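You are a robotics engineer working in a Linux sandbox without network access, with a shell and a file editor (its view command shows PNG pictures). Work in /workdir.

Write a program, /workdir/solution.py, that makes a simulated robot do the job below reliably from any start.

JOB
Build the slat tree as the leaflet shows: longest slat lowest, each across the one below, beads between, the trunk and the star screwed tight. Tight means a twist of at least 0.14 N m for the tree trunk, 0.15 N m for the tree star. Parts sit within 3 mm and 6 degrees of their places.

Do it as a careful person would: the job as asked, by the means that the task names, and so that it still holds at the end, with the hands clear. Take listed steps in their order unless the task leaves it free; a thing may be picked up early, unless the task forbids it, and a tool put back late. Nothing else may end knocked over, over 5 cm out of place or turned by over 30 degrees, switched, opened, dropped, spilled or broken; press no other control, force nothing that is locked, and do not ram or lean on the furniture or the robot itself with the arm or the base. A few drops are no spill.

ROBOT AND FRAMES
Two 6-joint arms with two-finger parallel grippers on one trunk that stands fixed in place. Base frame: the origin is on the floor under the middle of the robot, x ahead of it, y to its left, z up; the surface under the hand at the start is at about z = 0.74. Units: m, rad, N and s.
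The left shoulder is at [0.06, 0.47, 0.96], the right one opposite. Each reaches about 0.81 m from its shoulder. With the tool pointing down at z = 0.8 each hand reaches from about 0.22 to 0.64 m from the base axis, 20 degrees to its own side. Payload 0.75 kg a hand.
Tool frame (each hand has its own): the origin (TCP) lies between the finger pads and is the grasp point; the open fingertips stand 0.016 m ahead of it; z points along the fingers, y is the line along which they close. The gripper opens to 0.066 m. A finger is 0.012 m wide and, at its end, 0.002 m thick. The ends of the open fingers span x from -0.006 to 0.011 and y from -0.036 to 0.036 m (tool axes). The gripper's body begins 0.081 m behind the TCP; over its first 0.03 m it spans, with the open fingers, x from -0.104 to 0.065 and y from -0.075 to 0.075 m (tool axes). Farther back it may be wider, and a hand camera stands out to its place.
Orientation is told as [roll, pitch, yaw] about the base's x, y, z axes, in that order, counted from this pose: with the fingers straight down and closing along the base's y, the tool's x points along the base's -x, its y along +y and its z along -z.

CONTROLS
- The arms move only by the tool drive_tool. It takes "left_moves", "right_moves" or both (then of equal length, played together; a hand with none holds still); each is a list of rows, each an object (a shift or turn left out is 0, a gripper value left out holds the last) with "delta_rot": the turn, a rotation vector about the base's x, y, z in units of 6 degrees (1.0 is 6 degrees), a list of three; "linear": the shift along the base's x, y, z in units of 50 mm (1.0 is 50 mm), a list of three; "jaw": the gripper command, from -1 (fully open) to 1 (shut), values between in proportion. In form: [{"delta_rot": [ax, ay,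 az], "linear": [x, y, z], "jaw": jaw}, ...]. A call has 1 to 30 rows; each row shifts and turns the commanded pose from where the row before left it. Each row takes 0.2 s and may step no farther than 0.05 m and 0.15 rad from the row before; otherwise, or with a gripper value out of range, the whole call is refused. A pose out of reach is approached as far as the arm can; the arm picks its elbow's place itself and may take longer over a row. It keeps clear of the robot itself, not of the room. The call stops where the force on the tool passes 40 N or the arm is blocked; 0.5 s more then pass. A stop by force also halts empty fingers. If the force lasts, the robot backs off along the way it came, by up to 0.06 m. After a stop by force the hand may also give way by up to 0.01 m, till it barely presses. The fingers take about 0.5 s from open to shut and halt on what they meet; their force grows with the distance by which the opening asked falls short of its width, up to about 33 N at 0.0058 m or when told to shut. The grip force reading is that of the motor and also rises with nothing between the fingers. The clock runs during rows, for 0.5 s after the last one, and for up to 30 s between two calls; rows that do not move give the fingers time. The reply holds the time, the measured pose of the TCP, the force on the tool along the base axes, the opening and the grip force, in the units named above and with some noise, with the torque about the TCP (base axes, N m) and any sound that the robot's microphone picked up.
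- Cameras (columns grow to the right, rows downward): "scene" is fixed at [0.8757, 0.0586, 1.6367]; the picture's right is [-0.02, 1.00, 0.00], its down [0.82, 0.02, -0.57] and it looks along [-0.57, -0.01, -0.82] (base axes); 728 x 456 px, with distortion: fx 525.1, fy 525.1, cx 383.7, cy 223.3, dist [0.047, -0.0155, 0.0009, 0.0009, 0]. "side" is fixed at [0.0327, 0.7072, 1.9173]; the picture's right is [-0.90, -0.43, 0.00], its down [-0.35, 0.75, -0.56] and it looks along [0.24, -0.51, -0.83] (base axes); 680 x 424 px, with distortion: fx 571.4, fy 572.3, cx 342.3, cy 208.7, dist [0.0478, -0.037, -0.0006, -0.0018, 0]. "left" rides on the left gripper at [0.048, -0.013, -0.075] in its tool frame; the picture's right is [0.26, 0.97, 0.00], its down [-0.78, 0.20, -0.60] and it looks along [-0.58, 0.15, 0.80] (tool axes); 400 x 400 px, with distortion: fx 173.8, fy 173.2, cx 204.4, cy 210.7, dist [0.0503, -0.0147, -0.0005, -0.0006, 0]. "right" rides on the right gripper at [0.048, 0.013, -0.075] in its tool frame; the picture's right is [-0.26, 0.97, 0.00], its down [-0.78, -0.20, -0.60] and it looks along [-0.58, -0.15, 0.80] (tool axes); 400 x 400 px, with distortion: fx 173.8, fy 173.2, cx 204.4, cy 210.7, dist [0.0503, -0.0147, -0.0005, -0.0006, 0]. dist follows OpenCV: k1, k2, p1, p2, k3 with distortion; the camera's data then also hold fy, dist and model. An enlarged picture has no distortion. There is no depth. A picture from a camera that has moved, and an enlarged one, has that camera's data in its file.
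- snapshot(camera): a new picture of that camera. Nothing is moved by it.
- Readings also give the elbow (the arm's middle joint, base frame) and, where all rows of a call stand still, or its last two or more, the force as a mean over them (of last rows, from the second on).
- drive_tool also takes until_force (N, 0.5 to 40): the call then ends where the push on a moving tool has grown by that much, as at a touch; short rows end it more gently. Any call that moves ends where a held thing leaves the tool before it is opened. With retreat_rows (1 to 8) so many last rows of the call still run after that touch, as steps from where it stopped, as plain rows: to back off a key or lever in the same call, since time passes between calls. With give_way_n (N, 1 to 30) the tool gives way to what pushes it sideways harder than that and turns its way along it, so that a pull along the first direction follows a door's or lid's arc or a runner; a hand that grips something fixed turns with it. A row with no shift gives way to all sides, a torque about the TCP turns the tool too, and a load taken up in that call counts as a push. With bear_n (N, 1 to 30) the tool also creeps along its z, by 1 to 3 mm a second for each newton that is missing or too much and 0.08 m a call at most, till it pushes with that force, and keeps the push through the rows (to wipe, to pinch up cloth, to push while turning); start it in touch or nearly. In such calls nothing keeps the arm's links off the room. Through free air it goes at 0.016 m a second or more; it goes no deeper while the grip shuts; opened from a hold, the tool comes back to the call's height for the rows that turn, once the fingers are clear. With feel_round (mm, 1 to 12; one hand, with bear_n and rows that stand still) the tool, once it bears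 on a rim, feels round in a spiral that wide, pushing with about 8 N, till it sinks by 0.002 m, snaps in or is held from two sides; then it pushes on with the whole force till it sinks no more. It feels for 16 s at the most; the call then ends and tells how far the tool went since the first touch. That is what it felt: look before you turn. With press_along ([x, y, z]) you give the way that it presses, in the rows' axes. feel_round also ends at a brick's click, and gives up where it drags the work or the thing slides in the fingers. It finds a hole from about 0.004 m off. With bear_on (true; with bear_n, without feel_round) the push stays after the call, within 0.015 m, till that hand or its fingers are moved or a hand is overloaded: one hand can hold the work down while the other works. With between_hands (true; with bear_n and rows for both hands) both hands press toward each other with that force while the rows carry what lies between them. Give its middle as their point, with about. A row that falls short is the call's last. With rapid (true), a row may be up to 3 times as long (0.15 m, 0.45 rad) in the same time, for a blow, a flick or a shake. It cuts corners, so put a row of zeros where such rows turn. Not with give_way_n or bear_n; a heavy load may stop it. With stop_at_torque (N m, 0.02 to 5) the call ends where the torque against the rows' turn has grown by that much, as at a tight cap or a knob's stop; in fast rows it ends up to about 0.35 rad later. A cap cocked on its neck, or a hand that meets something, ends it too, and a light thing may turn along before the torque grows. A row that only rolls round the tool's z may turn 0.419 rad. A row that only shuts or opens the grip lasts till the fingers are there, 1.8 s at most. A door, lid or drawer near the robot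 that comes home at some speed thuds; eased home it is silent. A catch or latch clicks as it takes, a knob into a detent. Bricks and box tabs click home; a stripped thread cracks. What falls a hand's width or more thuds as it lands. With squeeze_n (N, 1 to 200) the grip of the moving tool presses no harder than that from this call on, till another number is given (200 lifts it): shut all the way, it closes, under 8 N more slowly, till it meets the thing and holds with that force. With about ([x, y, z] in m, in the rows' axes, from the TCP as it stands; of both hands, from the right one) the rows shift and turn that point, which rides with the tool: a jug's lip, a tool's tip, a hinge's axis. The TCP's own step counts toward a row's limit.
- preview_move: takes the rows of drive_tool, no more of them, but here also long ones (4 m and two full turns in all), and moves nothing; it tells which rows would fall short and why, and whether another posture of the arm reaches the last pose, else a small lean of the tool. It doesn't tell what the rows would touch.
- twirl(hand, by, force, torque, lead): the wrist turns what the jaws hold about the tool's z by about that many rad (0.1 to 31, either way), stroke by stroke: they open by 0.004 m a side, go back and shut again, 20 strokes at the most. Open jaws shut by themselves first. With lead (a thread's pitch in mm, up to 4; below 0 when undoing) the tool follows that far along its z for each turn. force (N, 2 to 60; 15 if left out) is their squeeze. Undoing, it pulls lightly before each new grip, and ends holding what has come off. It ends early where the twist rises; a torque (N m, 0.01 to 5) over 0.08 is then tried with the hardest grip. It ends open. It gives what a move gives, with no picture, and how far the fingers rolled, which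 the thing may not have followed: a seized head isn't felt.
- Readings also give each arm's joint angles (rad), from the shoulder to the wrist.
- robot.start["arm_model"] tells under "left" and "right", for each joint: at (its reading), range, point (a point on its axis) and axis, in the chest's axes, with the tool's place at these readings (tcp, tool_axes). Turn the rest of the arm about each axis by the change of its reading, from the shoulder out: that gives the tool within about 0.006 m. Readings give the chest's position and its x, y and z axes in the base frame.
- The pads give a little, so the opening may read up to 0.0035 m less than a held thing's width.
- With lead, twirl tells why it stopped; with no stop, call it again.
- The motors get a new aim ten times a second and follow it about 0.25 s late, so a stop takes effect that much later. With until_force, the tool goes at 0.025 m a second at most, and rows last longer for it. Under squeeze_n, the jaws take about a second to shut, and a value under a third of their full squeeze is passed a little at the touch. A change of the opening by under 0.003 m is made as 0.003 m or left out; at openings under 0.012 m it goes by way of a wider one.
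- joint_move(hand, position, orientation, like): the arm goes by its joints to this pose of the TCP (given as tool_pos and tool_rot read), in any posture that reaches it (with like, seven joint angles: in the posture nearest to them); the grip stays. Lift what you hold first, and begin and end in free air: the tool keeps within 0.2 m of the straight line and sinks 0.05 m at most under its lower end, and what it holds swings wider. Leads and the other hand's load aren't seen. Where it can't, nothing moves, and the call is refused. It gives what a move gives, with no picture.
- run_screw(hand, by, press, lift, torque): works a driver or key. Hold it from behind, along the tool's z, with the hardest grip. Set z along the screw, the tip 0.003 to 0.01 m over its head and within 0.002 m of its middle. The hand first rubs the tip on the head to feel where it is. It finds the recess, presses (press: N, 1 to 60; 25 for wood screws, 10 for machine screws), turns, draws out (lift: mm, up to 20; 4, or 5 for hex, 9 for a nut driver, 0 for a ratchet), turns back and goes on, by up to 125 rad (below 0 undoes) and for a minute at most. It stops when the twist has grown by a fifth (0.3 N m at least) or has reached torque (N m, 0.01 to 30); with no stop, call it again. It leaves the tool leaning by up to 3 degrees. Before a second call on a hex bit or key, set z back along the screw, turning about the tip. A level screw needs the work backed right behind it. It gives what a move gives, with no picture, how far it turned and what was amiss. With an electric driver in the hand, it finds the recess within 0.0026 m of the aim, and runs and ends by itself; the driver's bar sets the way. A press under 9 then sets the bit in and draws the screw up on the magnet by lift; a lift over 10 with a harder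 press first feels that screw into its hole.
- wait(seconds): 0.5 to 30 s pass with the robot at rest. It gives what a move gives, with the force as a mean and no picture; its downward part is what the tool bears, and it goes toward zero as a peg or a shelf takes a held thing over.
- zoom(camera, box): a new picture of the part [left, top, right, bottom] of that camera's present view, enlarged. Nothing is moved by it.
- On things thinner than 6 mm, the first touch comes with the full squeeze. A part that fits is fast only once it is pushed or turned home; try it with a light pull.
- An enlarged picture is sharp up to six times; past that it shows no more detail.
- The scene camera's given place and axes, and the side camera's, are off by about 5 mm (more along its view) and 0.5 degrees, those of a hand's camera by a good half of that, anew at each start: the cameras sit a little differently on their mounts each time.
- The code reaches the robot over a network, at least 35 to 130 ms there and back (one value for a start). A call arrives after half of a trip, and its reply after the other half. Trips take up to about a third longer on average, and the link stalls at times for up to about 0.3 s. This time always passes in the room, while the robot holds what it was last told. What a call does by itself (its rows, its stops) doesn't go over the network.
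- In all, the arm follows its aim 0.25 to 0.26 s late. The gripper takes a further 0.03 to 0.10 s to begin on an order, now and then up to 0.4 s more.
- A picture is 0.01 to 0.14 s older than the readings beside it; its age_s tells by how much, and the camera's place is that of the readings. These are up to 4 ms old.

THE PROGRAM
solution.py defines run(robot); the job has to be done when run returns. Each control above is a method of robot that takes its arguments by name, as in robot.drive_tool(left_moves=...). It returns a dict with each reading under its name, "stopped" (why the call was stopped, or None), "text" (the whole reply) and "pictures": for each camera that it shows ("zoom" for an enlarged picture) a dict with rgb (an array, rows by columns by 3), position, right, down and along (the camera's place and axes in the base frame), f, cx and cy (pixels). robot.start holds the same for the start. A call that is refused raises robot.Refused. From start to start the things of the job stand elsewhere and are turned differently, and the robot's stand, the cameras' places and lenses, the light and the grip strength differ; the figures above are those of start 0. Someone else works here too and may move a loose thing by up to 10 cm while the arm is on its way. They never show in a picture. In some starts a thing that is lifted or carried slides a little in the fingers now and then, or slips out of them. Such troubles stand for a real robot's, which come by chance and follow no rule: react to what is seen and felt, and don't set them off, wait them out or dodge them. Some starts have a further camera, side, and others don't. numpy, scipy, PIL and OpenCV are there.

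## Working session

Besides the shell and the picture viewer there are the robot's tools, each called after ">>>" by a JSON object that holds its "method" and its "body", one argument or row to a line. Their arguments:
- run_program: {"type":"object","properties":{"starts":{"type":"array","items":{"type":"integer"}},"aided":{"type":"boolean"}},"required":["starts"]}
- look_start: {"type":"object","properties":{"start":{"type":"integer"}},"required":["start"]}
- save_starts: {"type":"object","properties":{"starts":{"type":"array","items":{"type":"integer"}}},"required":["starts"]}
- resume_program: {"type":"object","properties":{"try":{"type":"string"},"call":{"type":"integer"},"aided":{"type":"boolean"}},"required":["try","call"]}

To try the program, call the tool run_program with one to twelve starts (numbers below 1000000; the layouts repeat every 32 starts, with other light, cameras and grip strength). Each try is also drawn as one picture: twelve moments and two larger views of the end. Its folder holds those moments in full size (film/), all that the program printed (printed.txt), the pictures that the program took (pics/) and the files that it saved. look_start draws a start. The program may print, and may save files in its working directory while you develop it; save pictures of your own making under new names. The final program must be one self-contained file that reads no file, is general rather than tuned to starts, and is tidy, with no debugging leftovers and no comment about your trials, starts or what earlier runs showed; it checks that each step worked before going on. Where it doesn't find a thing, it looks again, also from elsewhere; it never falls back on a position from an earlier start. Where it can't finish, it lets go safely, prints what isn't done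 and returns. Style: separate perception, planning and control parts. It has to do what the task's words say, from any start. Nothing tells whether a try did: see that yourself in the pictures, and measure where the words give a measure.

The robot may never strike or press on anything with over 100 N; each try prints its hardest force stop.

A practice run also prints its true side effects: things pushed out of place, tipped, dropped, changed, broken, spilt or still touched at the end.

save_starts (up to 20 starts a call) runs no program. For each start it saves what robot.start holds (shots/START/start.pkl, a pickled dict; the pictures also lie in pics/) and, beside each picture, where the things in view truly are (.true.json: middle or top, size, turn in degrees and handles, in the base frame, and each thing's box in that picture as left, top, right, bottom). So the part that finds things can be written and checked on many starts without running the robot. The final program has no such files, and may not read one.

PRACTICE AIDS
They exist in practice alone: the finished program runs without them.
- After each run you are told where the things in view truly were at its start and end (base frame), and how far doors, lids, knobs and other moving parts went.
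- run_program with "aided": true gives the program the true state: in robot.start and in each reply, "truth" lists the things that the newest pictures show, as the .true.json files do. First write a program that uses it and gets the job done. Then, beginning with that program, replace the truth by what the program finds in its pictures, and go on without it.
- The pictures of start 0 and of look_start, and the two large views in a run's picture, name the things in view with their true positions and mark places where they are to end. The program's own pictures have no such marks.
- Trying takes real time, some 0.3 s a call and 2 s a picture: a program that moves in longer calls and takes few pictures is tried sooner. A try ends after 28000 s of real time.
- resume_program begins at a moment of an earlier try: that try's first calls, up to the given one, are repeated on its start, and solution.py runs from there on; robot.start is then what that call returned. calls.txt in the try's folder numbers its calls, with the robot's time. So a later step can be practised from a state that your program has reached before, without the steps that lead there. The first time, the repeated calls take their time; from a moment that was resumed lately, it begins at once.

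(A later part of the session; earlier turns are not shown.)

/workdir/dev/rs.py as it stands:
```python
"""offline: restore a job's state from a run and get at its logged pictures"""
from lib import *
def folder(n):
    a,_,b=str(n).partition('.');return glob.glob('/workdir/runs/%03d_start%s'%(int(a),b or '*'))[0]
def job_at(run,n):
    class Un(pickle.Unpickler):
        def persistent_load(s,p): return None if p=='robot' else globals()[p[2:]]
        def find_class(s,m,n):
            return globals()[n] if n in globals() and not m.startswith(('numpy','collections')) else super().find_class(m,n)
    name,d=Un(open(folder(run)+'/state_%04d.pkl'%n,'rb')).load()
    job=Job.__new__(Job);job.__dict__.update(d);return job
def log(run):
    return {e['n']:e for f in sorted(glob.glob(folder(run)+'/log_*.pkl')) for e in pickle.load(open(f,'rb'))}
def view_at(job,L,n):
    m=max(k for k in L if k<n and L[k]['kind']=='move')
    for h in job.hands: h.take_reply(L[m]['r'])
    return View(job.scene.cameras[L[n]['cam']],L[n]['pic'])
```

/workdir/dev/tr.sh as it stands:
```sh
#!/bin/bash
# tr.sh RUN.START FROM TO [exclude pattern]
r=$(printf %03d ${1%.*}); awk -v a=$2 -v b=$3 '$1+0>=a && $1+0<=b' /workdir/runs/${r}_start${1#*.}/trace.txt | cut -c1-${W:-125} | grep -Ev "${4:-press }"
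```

```bash
cd /workdir; ./dev/tr.sh 42.206 750 806 "press\|roll\|holds" | cut -c1-150; cd dev; cat trk.py; cat many.py; python many.py 4 42.206:761,763,770,772,778,780,786,788,795,797,803,805
```

```text
 750  1119   stroke (False, -0.05, 'q6 2.50', 'z 179.0')
 750  1119  screw_star
 750  1119   regrip G(right star lean0 off0 c0.00) base 3.14
 752  1120    . ri 0.5mm 0.1deg ho9 BA5 sl9 sl9 sl9 sl9 st8 sl9 0.7s
 752  1120      again ri BA5(5) sl9(20) sl9(36) sl9(57) sl9(70) st8(61) sl9(19)
 753  1124    roll -3.14 False 0.01 q6 -0.64
 754  1124    . ri 0.2mm 0.1deg ba8 sl9 sl9 sl9 sl9 st9 sl9 0.4s
 756  1127    holds (True, 0.011)
 757  1129   press right [ -0.   0. -10.] lag [-0.1 -0.2 -9.8] z 990.3
 758  1136   roll 3.04 False 0.03 q6 2.39
 759  1137   stroke (False, 0.0, 'q6 2.40', 'z 178.6')
 759  1137   regrip G(right star lean0 off0 c0.00) base 3.14
 761  1138    . ri 0.4mm 0.1deg ho9 BA5 sl9 sl9 sl9 sl9 st8 sl9 0.8s
 761  1138      again ri ba6(5) sl9(24) sl9(33) sl9(64) sl9(71) st8(62) sl9(19)
 762  1142    roll -3.14 False -0.04 q6 -0.74
 763  1142    . ri 0.2mm 0.1deg ba8 sl9 sl9 sl9 sl9 st9 sl9 0.4s
 765  1145    holds (True, 0.011)
 766  1147   press right [ -0.   0. -10.] lag [ 0.1 -0.9 -9.7] z 989.4
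 767  1153   roll 3.14 False 0.03 q6 2.39
 768  1155   stroke (False, 0.04, 'q6 2.40', 'z 178.6')
 768  1155   regrip G(right star lean0 off0 c0.00) base 3.14
 770  1156    . ri 0.3mm 0.0deg ho9 ba6 sl9 sl9 sl9 sl9 st8 sl9 0.4s
 771  1159    roll -3.14 False -0.03 q6 -0.74
 772  1159    . ri 0.2mm 0.1deg ba7 sl9 sl9 sl9 sl9 st9 sl9 0.4s
 773  1160    holds (True, 0.0113)
 774  1162   press right [ -0.   0. -10.] lag [-1.1 -1.1 -9.9] z 987.9
 775  1169   roll 3.14 False 0.04 q6 2.39
 776  1170   stroke (False, 0.01, 'q6 2.40', 'z 178.0')
 776  1170   regrip G(right star lean0 off0 c0.00) base 3.14
 778  1171    . ri 0.2mm 0.1deg ho9 ba6 sl9 sl9 sl9 sl9 st8 sl9 0.4s
 779  1174    roll -3.14 False 0.01 q6 -0.75
 780  1174    . ri 0.3mm 0.1deg ba7 sl9 sl8 sl9 sl9 st8 sl9 0.7s
 781  1176    holds (True, 0.011)
 782  1178   press right [ -0.   0. -10.] lag [ -0.9  -1.4 -10. ] z 987.3
 783  1185   roll 3.15 False 0.06 q6 2.39
 784  1186   stroke (False, 0.02, 'q6 2.40', 'z 177.6')
 784  1186   regrip G(right star lean0 off0 c0.00) base 3.14
 786  1187    . ri 0.3mm 0.1deg ho9 BA4 sl9 sl9 sl9 sl9 st8 sl9 0.8s
 786  1187      again ri BA5(0) sl9(21) sl9(37) sl9(62) sl9(71) st8(64) sl9(18)
 787  1191    roll -3.14 False -0.07 q6 -0.74
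 788  1191    . ri 0.1mm 0.1deg ba7 sl9 sl9 sl9 sl9 st9 sl9 0.6s
 790  1194    holds (True, 0.0113)
 791  1196   press right [ -0.   0. -10.] lag [ 0.2  0.4 -9.9] z 985.8
 792  1203   roll 3.15 False 0.03 q6 2.39
 793  1204   stroke (False, 0.02, 'q6 2.40', 'z 177.1')
 793  1204   regrip G(right star lean0 off0 c0.00) base 3.14
 795  1206    . ri 0.3mm 0.1deg ho9 BA4 sl9 sl9 sl9 sl9 st7 sl9 1.2s
 795  1206      again ri BA5(1) sl9(18) sl9(37) sl9(57) sl9(67) st7(58) sl9(19)
 796  1210    roll -3.14 False -0.02 q6 -0.74
 797  1210    . ri 0.1mm 0.1deg ba8 sl9 sl9 sl9 sl9 st9 sl9 0.7s
 798  1212    holds (True, 0.011)
 799  1214   press right [ -0.   0. -10.] lag [-0.5 -0.9 -9.8] z 987.1
 800  1221   roll 3.14 False 0.1 q6 2.40
 801  1222   stroke (False, 0.0, 'q6 2.40', 'z 176.8')
 801  1222   regrip G(right star lean0 off0 c0.00) base 3.14
 803  1223    . ri 0.2mm 0.1deg ho9 BA5 sl9 sl9 sl9 sl9 st7 sl9 0.8s
 803  1223      again ri BA5(3) sl9(20) sl9(35) sl9(61) sl9(66) st7(46) sl9(18)
 804  1228    roll -3.14 False -0.04 q6 -0.73
 805  1228    . ri 0.2mm 0.1deg ba7 sl9 sl9 sl9 sl9 st9 sl9 0.7s
 806  1229    holds (True, 0.0113)
"""offline replay of screw_star: how well is the top slat tracked"""
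from rs import *
exec(open('rod.py').read().split('g=Scene.trace_rod')[0].split('import os,time')[1])
class Lax(Rep):
    def __getattr__(s,name):
        def f(**k):
            pic=name in('snapshot','zoom');e=s.L.get(s.n+1)
            if not pic and e['kind']=='pic': return s.last
            while pic and s.L.get(s.n+1,{}).get('kind')=='move':
                s.n+=1;s.last=s.L[s.n]['r']
                for h in s.job.hands: h.take_reply(s.last)
            s.n+=1;e=s.L.get(s.n)
            if e is None: raise Stop()
            if e['kind']=='move': s.last=e['r'];return e['r']
            s.truth=e['truth'];return dict(pictures={'zoom' if name=='zoom' else k['camera']:e['pic']})
        return f
def ns(s,k,extra=0):
    S=sorted([x for x in s.robot.truth if x['name']=='tree slat'],key=lambda x:x['centre'][2]);y=[x['yaw'] for x in S]
    w=lambda a:(a+45)%90-45
    print('%.1f/%s'%(-s.askew(k)/DEG,'%.1f'%(w(y[5]-y[0])-1-w(y[4]-y[0])/2) if len(y)==6 else '?'),end=' ');return False
Job.needs_squaring=ns
for s in sys.argv[1:]:
    n=[int(l.split()[0]) for l in open(folder(s)+'/trace.txt') if l.split()[2:3]==['screw_star']][0]
    job=job_at(s,n);r=Lax(log(s),n);r.job=job;attach(job,r);print(s,'sq',job.squarings[10],end=' : ')
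    try: job.screw_star()
    except (Stop,Setback) as e: print('stop',e,end='')
    print(flush=True)
from lib import *
from show import recon
import os
ims=[];L=[]
for spec in sys.argv[2:]:
    run,_,ns=spec.partition(':');D=load(run)
    for e in D['log']:
        if e['kind']=='pic' and str(e['n']) in ns.split(','):
            if 'things' in e and not os.environ.get('RAW'):
                W,v=recon(D,e)
                for h in W.hands: h.body_balls=lambda q:np.zeros((1,4));h.arm=type('A',(),{'read':None})
                ims.append(overlay(W,v))
            else: ims.append(e['pic']['rgb'])
            L.append('%s %d %s %s'%(run,e['n'],e['cam'][:2],e['tag']))
sheet(ims,cols=int(sys.argv[1]),size=int(os.environ.get('S',350)),labels=L)
```

View /workdir/dev/a.png

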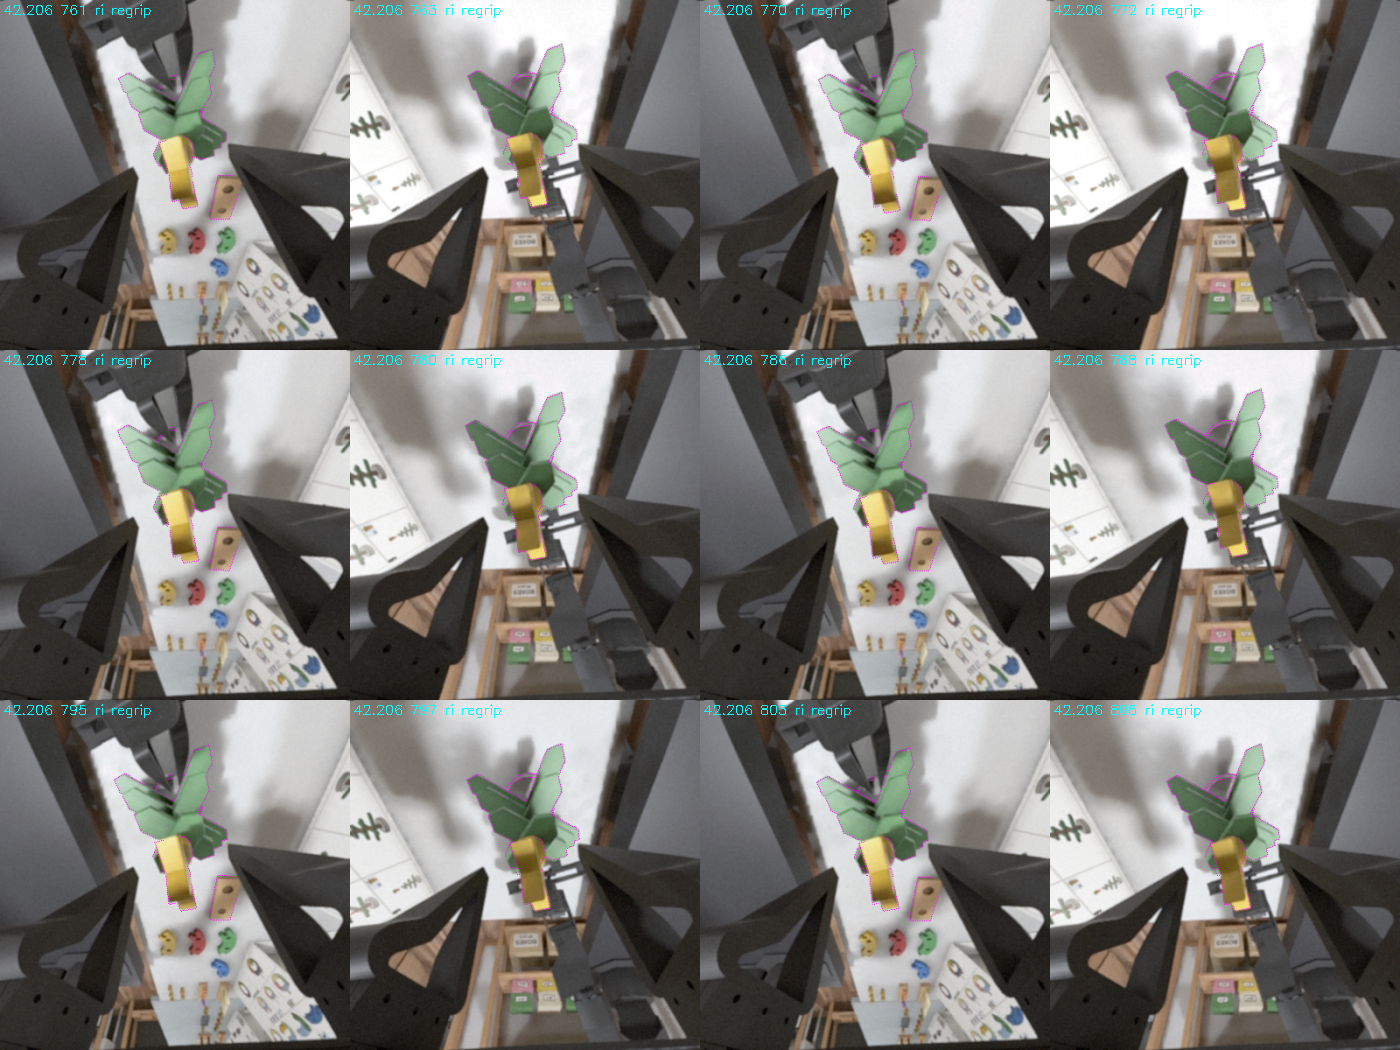

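```bash
cd /workdir; rm -rf runs/042_*/pics; df -h . | tail -1; wc -l src/*; cat src/60_job*
```

```text
/dev/vda        252G   30G   52G  37% /
   149 src/10_geometry.py
   171 src/20_shapes.py
   298 src/30_estimate.py
   310 src/32_filter.py
    63 src/34_hand.py
   335 src/36_scene.py
   165 src/40_space.py
   347 src/42_plan.py
   158 src/50_control.py
   294 src/54_skills.py
   440 src/60_job.py
  2730 total


# ======================================================================================
# The job
# ======================================================================================

LAYERS = [layer for length in SLAT_LENGTHS for layer in (('slat', length), ('bead', 0))][:-1]
TOP = len(LAYERS) - 1
PATIENCE = 7                # setbacks in one step
RESISTING = 0.28            # N m as read at the collar, with the arm's friction; less will do once strokes fall short of it
STAR_DRAG = 1 * DEG         # the star turns the top slat clockwise as it comes tight


class Job:
    """Takes whichever step is next by the state of the tree, so that a setback only means looking again."""

    def __init__(self, robot):
        self.robot, self.world = robot, Filter()
        self.hands = self.world.hands = [Hand(robot, self.world, name) for name in ('left', 'right')]
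        self.left, self.right = self.hands
        self.scene = Scene(robot, self.world)
        self.planner = Planner(self.scene)
        self.skills = Skills(self.scene, self.planner)
        self.base = self.stance = None
        self.finished = set()       # parts that are placed or tight, and checks that are passed
        self.setbacks, self.squarings, self.troubled = Counter(), Counter(), False

    def run(self):
        while self.steps_left() and self.setbacks[self.steps_left()[0][0]] < PATIENCE:
            name, step = self.steps_left()[0]
            if self.troubled or self.table_changed():
                step = partial(self.recover, self.setbacks[name])
            self.troubled = not self.attempt(name, step)
        any(self.attempt('clear the hands', self.clear_hands) for _ in range(3))
        left = [name for name, _ in self.steps_left()]
        print('Not done: ' + '; '.join(left) if left else 'The tree is built.')

    def attempt(self, name, step):
        try:
            step()
            return True
        except Exception as trouble:
            print(f'To {name}: {trouble}')
            self.setbacks[name] += 1
            return False

    def table_changed(self):
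        """Whether a thing on the table seems to be gone, and the hands are free to look into that."""
        return not any(hand.way_out for hand in self.hands) and any(thing.absences > 2 for thing in self.world.things if not thing.parent)

    def recover(self, setbacks):
        """Backs out, takes a load aside or, if that didn't help, lays it down, and looks again."""
        for hand in self.hands:
            hand.leave()
        for hand in self.hands:
            if hand.load():
                self.put_aside(hand, keep=setbacks % 3 != 2 and hand.load().credit > 0)
        self.look_again()

    # The state of the tree

    def riders(self, thing, *kinds):
        return [rider for rider in self.world.things if thing and rider.parent is thing and rider.kind in kinds]

    @property
    def trunk(self):
        return next(iter(self.riders(self.base, 'trunk')), None)

    @property
    def stack(self):
        return sorted(self.riders(self.trunk, 'slat', 'bead'), key=lambda part: part.local[2, 3])

    @property
    def star(self):
        return next(iter(self.riders(self.trunk, 'star')), None)

    def tip(self):
        return self.trunk.above(TRUNK_HEIGHT)

    def seat(self):
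        """The height on the trunk at which the next part comes to rest."""
        return self.stack[-1].local[2, 3] + HOLDS[self.stack[-1].kind][3] if self.stack else COLLAR_HEIGHT

    def square_yaws(self, k):
        """A slat's headings if square to the lowest slat and to the one below. It is set between, so that errors don't add up."""
        ideal = heading(self.stack[0].pose()) + k // 2 * np.pi / 2
        lead = STAR_DRAG if k == TOP and self.star not in self.finished else 0
        return ideal + lead + np.array([0, wrap(heading(self.stack[k - 2].pose()) + np.pi / 2 - ideal, np.pi)])

    def askew(self, k):
        """The turns that would bring a slat to each of these headings."""
        yaws = self.square_yaws(k)
        return wrap(yaws[0] - heading(self.stack[k].pose()), np.pi) + yaws - yaws[0]

    def needs_squaring(self, k, extra=0.0):
        """The top slat gets the least leeway, as the star will turn it a little. Each try at a slat adds some."""
        leeway = ((1.9 if k == TOP else 2.4) + 0.35 * self.squarings[k]) * DEG + extra
        return not any(hand.load() for hand in self.hands) and self.squarings[k] < 7 and np.abs(self.askew(k)).max() > leeway

    def steps_left(self):
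        stack, done = self.stack, self.finished
        steps = [('look round', 'survey' in done, self.survey),
                 ('set the base within reach', self.base in done and self.base in self.world.things, self.place_base),
                 ('put the trunk on the base', self.trunk, self.set_trunk),
                 ('screw the trunk tight', self.trunk in done, self.screw_trunk)]
        for k, (kind, _) in enumerate(LAYERS):
            steps.append((f'thread {kind} {k // 2 + 1}', k < len(stack), self.add_layer))
            if kind == 'slat' and k:
                across = self.star or (k < len(stack) and not self.needs_squaring(k))
                steps.append((f'set slat {k // 2 + 1} across', across, partial(self.square, k)))
        steps += [('check the slats', 'slats' in done or self.setbacks['check the slats'] > 2, self.check_slats),
                  ('put the star on', self.star, self.set_star),
                  ('screw the star tight', self.star in done, self.screw_star), ('check the tree', 'tree' in done, self.check_tree)]
        return [(name, step) for name, is_done, step in steps if not is_done]

    # Looking

    def park(self):
        for hand in self.hands:
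            hand.leave()
        for hand in self.hands:
            if not hand.load():
                self.skills.travel(hand, self.planner.parking(hand))

    def look_from_afar(self):
        views = {name: self.scene.snapshot(name) for name in self.scene.fixed}
        for view in views.values():
            self.scene.take_stock(view)
        for point in ((0.38, -0.17), (0.38, 0.17), (0.55, -0.1), (0.55, 0.2)):
            view = self.scene.close_up('scene', np.r_[point, TABLE_Z], 0.19)
            if view:
                self.scene.take_stock(view)
        self.scene.note_clutter(views['scene'])

    def look_round(self, enough=lambda: False):
        """Each empty hand in turn shows its camera the table from several sides, till enough is found."""
        for hand in self.hands:
            if not hand.load() and not enough():
                self.park()
                hand.grip(FULL_GAP)
                for pose in self.planner.viewpoints(hand):
                    if not enough() and self.planner.is_free(hand, pose):
                        self.skills.travel(hand, pose)
                        self.scene.take_stock(self.scene.snapshot(hand.name))
                self.park()

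    def survey(self):
        for name in self.scene.fixed:
            self.scene.take_stock(View(self.scene.cameras[name], self.robot.start['pictures'][name]))
        self.park()
        self.look_from_afar()
        self.scene.release()
        self.look_round()
        self.finished.add('survey')

    def locate_tree(self):
        """Makes sure of the place and heading of what has been built so far."""
        base = self.base
        self.world.loosen(base, spread(1, 3))
        views = [view for view in (self.scene.close_up(name, base.above(0.1), 0.19) for name in self.scene.fixed) if view]
        if self.scene.measure(views, base)[base] < 1:
            any(self.scene.relocate(view, base, 0.12) for view in views)
        if self.scene.trace_slats(views, base)[base] < 1 and self.trunk in self.finished:
            raise Setback('the tree is not to be seen')
        self.planner.work_spot = base.place()[:2]

    def inspect_top(self):
        """A loose trunk or star may have come off its pin, and a part that was lost may have gone over it."""
        for part in (self.star, self.trunk):
            if part and part not in self.finished:
                if self.scene.watch(self.scene.cameras, part.above(HOLDS[part.kind][3] / 2), 0.6 * HOLDS[part.kind][3], part)[part] < 0:
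                    self.world.forget(part)
        if not self.trunk:
            kind, length, pin, height = 'trunk', 0, self.base, STUD_TOP - 8 * MM
        elif len(self.stack) < len(LAYERS):
            kind, length, pin, height = *LAYERS[len(self.stack)], self.trunk, self.seat()
        else:
            kind, length, pin, height = 'star', 0, self.trunk, TRUNK_HEIGHT - 9 * MM
        if not self.star and not any(hand.load() for hand in self.hands) and pin in self.finished:
            options = [(frame((0, 0, height), turn_z(yaw)), ON_PIN, length) for yaw in (ANY_YAW[:12] if kind in SKEWS else [0])]
            views = [self.scene.close_up(name, pin.above(height + HOLDS[kind][3] / 2), 0.11) for name in self.scene.cameras]
            part = next(filter(None, (self.scene.adopt(view, kind, options, pin) for view in views if view)), None)
            if part and sum(self.scene.measure([view])[part] for view in views) < 1:      # from above, a lower slat can feign it
                self.world.forget(part)

    def look_again(self):
        self.park()
        if self.trunk:
            self.locate_tree()
        if self.base in self.world.things:
            self.inspect_top()
        self.look_from_afar()
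        for thing in self.world.things:
            thing.absences = 0

    def find(self, kind, length=0):
        """The part of a kind that a hand holds, else the one that lies nearest to the work."""
        def candidates():
            held = [hand.load() for hand in self.hands if hand.load() and hand.load().kind == kind]
            loose = [thing for thing in self.scene.loose(kind, length) if thing.credit > 0]
            spot = self.planner.work_spot
            return held or sorted(loose, key=lambda thing: (
                len(thing.witnesses) < 2, self.planner.tried[thing], norm(thing.place()[:2] - spot) if kind == 'bead' else 0))

        self.look_round(candidates)
        if not candidates():
            raise Setback(f'no {kind} is to be seen')
        return candidates()[0]

    # Fetching

    def fetch(self, thing, target, hands):
        """Ends with the thing in a hand that can bring it to the target, if need be by way of the table."""
        for _ in range(3):
            if thing.parent is None:
                grasp = self.planner.grasp_for(thing, target, hands)
                self.planner.tried.update([thing, grasp and (thing, grasp.style)])
                if grasp is None:
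                    self.draw_out(thing)
                    raise Setback(f'the {thing.kind} was out of reach')
                self.skills.make_way(Body(grasp.hand, grasp.opening), grasp.approach(), np.r_[self.planner.work_spot, TABLE_Z])
                self.skills.pick(grasp)
            hand = next(hand for hand in self.hands if hand.load() is thing)
            if not target or (hand in hands and self.planner.lowering(hand, thing, thing.local, target)[0] < np.inf):
                return hand
            self.put_aside(hand, target, hands)
        raise Setback(f'no grasp of the {thing.kind} serves')

    def draw_out(self, thing):
        """Rakes a slat or a bead away from the deck, once the parts in its way are laid aside."""
        if thing.kind not in ('slat', 'bead') or thing.place()[0] > 0.25 or thing.credit < 2:
            return
        way = np.vstack([thing.balls() + np.r_[share * Rake.WAY, 0] for share in np.linspace(0, 1.2, 5)])
        self.scene.clutter = np.vstack([self.scene.clutter, way])
        for other in self.scene.all('slat') + self.scene.all('bead'):
            if other.parent is None and other.place()[0] > thing.place()[0] and clearances(other.balls(), way).min() < 5 * MM:
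                self.put_aside(self.fetch(other, None, self.hands))
        rake = self.planner.raking(thing)
        if rake:
            self.skills.make_way(Body(rake.hand, rake.opening), rake.approach(), np.r_[self.planner.work_spot, TABLE_Z])
            self.skills.draw(rake)

    def put_aside(self, hand, target=None, hands=(), keep=False):
        load = hand.load()
        place = self.planner.resting_place(hand, load, load.local, target, hands)
        if place is None and not keep:
            raise Setback(f'there is no place to lay the {load.kind} down')
        if place:
            (self.skills.carry_over if keep else self.skills.set_down)(hand, place)

    def hold_base(self, hand, stance=None):
        """Has a hand press on the base, in a given stance or in the best one."""
        if hand.way_out and stance in (None, self.stance):
            return self.skills.check_hold(hand, self.base)
        hand.leave()
        stances = [stance] if stance else [(hand, *option[1:]) for option in self.planner.presses(hand, self.base)]
        if not stances:
            raise Setback('there is no room to hold the base')
        self.stance = stances[0]
        self.skills.hold_down(hand, self.base, *self.stance[1:])

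    # The leaflet's steps

    def place_base(self):
        base = self.find('base')
        if base.parent is None:
            self.planner.choose_work_spot(base)
        for thing in self.planner.in_the_way():
            if base.parent:
                self.put_aside(self.fetch(base, None, self.hands))
            self.put_aside(self.fetch(thing, None, self.hands))
        spot = np.r_[self.planner.work_spot, TABLE_Z]
        if base.parent or norm(base.place() - spot) > 3 * MM:
            target = Target(spot.copy)
            self.skills.set_down(self.fetch(base, target, self.hands), target)
        self.base = base
        self.finished.add(base)

    def collar_plan(self):
        """A stance in which one hand holds the base, and the other hand's stroke on the collar."""
        stances = [(hand, *option[1:]) for hand in self.hands for option in self.planner.presses(hand, self.base)[:16:2]]
        for hand, yaw, lean in [self.stance] + stances:
            rivals = Body(hand, PRESS_GAP).balls(hand.joints_for(press_pose(self.base, yaw, lean)))
            stroke = self.planner.collar_stroke(hand.other(), self.base, self.trunk, rivals)
            if stroke:
                return (hand, yaw, lean), stroke
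        raise Setback("there is no room to reach the trunk's collar")

    def mount(self, part, pin, height):
        self.world.reset(part, frame((0, 0, height), turn_z(heading(part.pose()) - heading(pin.pose()))), pin, ON_PIN * (1, 1, 1, 1, 1, 0.3))

    def set_on(self, part, pin, height):
        """Lets a threaded part down on its pin. Held from above, it gets a first turn and stays in the fingers."""
        target = Target(lambda: pin.above(height), spared=self.world.family(self.base), upright=part.kind == 'star', screwed=True)
        hand = self.fetch(part, target, [self.right])
        if pin is self.base:
            self.hold_base(self.left)
            self.skills.check_load(hand)
        self.skills.thread(hand, target, pin, 2.5 * MM)
        self.hold_base(self.left)
        from_above = slant(part.local) < 8 * DEG
        self.mount(part, pin, height - min(target.sunk(part), 7 * MM))      # any more is a slide in the fingers
        hand.way_out = [shifted(hand.pose(), 55 * MM * UP)]
        if not from_above:
            hand.leave()
        elif part.kind == 'trunk':
            self.skills.spin(hand, 2.5)
        else:
            self.skills.stroke(hand, part, 2.5)

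    def take_hold(self, grasp, period):
        """Has the fingers shut on a part that is to be turned, with the wrist wound back."""
        self.hold_base(self.left)
        if grasp.hand.way_out:
            grasp.hand.opening = grasp.opening
            self.skills.regrip(grasp, self.base, period)
            self.skills.check_hold(self.left, self.base)
        else:
            self.skills.approach(grasp)
            if not grasp.hand.holds(grasp.width):
                raise Setback(f'the fingers missed the {grasp.thing.kind}')

    def set_trunk(self):
        self.set_on(self.find('trunk'), self.base, STUD_TOP)

    def screw_trunk(self):
        trunk, hand = self.trunk, self.right
        grasp = Grasp(hand, trunk, hand.azimuth(trunk.place()) + 2.5 - heading(trunk.pose()), 0)
        resisted = False
        for _ in range(10):
            self.world.loosen(trunk, spread(0.1, 0, 1))
            self.scene.watch([self.left.name], trunk.above(COLLAR_HEIGHT / 2), 40 * MM, self.base)
            if trunk.local[2, 3] < BASE_HEIGHT + (5 if resisted else 0.7) * MM:
                break
            self.take_hold(grasp, 5.1)
            grasp.opening, resisted = 18 * MM, self.skills.spin(hand, 2.55)
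        hand.leave()
        stance, stroke = self.collar_plan()
        holder = stance[0]
        holder.other().leave()
        least, twists = RESISTING - 0.03 * self.setbacks['screw the trunk tight'], []
        while sum(twist > least for twist in twists) < 2:       # the first stroke that is resisted may only have seated it
            if len(twists) > 7:
                raise Setback('the trunk is not tight yet')
            self.hold_base(holder, stance)
            twists.append(self.skills.wrench(holder.other(), self.base, *stroke))
        self.finished.add(trunk)
        holder.leave()

    def add_layer(self):
        k, seat = len(self.stack), self.seat()
        part = self.find(*LAYERS[k])
        if k == 0:
            yaws = self.planner.first_heading(self.left, self.base, part, self.tip()) + ANY_YAW[::6]
        else:
            yaws = self.square_yaws(k).mean() + ANY_YAW[::12] if part.kind == 'slat' else ANY_YAW
        target = Target(self.tip, yaws, TRUNK_HEIGHT - seat, self.world.family(self.base))
        hand = self.fetch(part, target, self.hands)
        self.skills.thread(hand, target, self.trunk, 5 * MM)
        self.mount(part, self.trunk, seat)
        try:
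            hand.leave()
            self.world.loosen(self.base, spread(0.7))
            self.scene.watch([hand.other().name], part.place(), max(0.6 * part.length, 40 * MM), part)
            self.skills.sight(hand, part, part.place, 0)
        except Setback:
            self.world.forget(part)
            raise

    def square(self, k):
        """Sets a slat across the one below by shutting the fingers on it. What lies on it may turn along."""
        slat = self.stack[k]
        self.measure_slats()
        if not self.needs_squaring(k):
            return
        angle = self.askew(k).mean()
        self.squarings[k] += 1 if abs(angle) < 12 * DEG else 0.25
        grasp = self.planner.squaring(slat, np.clip(angle, -10 * DEG, 10 * DEG), self.world.family(self.base))
        if grasp:
            self.skills.make_way(Body(grasp.hand, grasp.opening), grasp.approach(), self.tip())
            self.skills.approach(grasp)
            if grasp.hand.holds(grasp.width):
                turned = frame(axes=turn_z(wrap(heading(grasp.hand.pose()) - heading(slat.pose()), np.pi)))
                for part in self.stack[k:]:
                    part.local = part.local @ turned
            grasp.hand.leave()
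            self.measure_slats()

    def measure_slats(self):
        self.world.loosen(self.base, spread(0.7))
        for slat in self.stack[::2]:
            self.world.loosen(slat, spread(0.2, 3))
        return self.scene.trace_slats(self.scene.close_ups(self.scene.cameras, self.trunk.above(0.1), 0.13), self.base)

    def check_slats(self):
        verdicts = self.measure_slats()
        if any(verdicts[slat] < 0 for slat in self.stack[::2]):
            raise Setback('not all slats are to be seen in their places')
        self.finished.add('slats')

    def set_star(self):
        self.set_on(self.find('star'), self.trunk, TRUNK_HEIGHT)
        self.squarings[TOP] = 0

    def screw_star(self):
        """Half a turn at a time. If the top slat is jolted askew, the star is left along it, so that the fingers can get by."""
        star, slat, hand = self.star, self.stack[TOP], self.right
        for _ in range(24):
            grasp = min((Grasp(hand, star, yaw, 0) for yaw in (0, np.pi)), key=lambda grasp: abs(hand.joints_for(grasp.pose())[5] + 1.2))
            grasp.opening, grasp.hover = FULL_GAP, 52 * MM
            self.world.loosen(slat, spread(0.1, 1.5))
            self.take_hold(grasp, np.pi)
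            jolted = self.needs_squaring(TOP, 1.2 * DEG)
            way = (heading(star.pose()) - heading(slat.pose())) % np.pi if jolted else np.inf
            if self.skills.stroke(hand, star, min(2.4, hand.arm.read[5] + way)):
                self.finished.add(star)
                return
            if jolted:
                self.park()
                self.square(TOP)
        raise Setback('the star does not come tight')

    def check_tree(self):
        self.park()
        self.locate_tree()
        self.check_slats()
        if any(np.abs(self.askew(k)).max() > 6 * DEG for k in range(2, len(LAYERS), 2)):
            raise Setback('a slat is not square to the others')
        self.finished.add('tree')

    def clear_hands(self):
        for hand in self.hands:
            hand.leave()
            if hand.load():
                self.put_aside(hand)
        self.park()


def run(robot):
    Job(robot).run()
```

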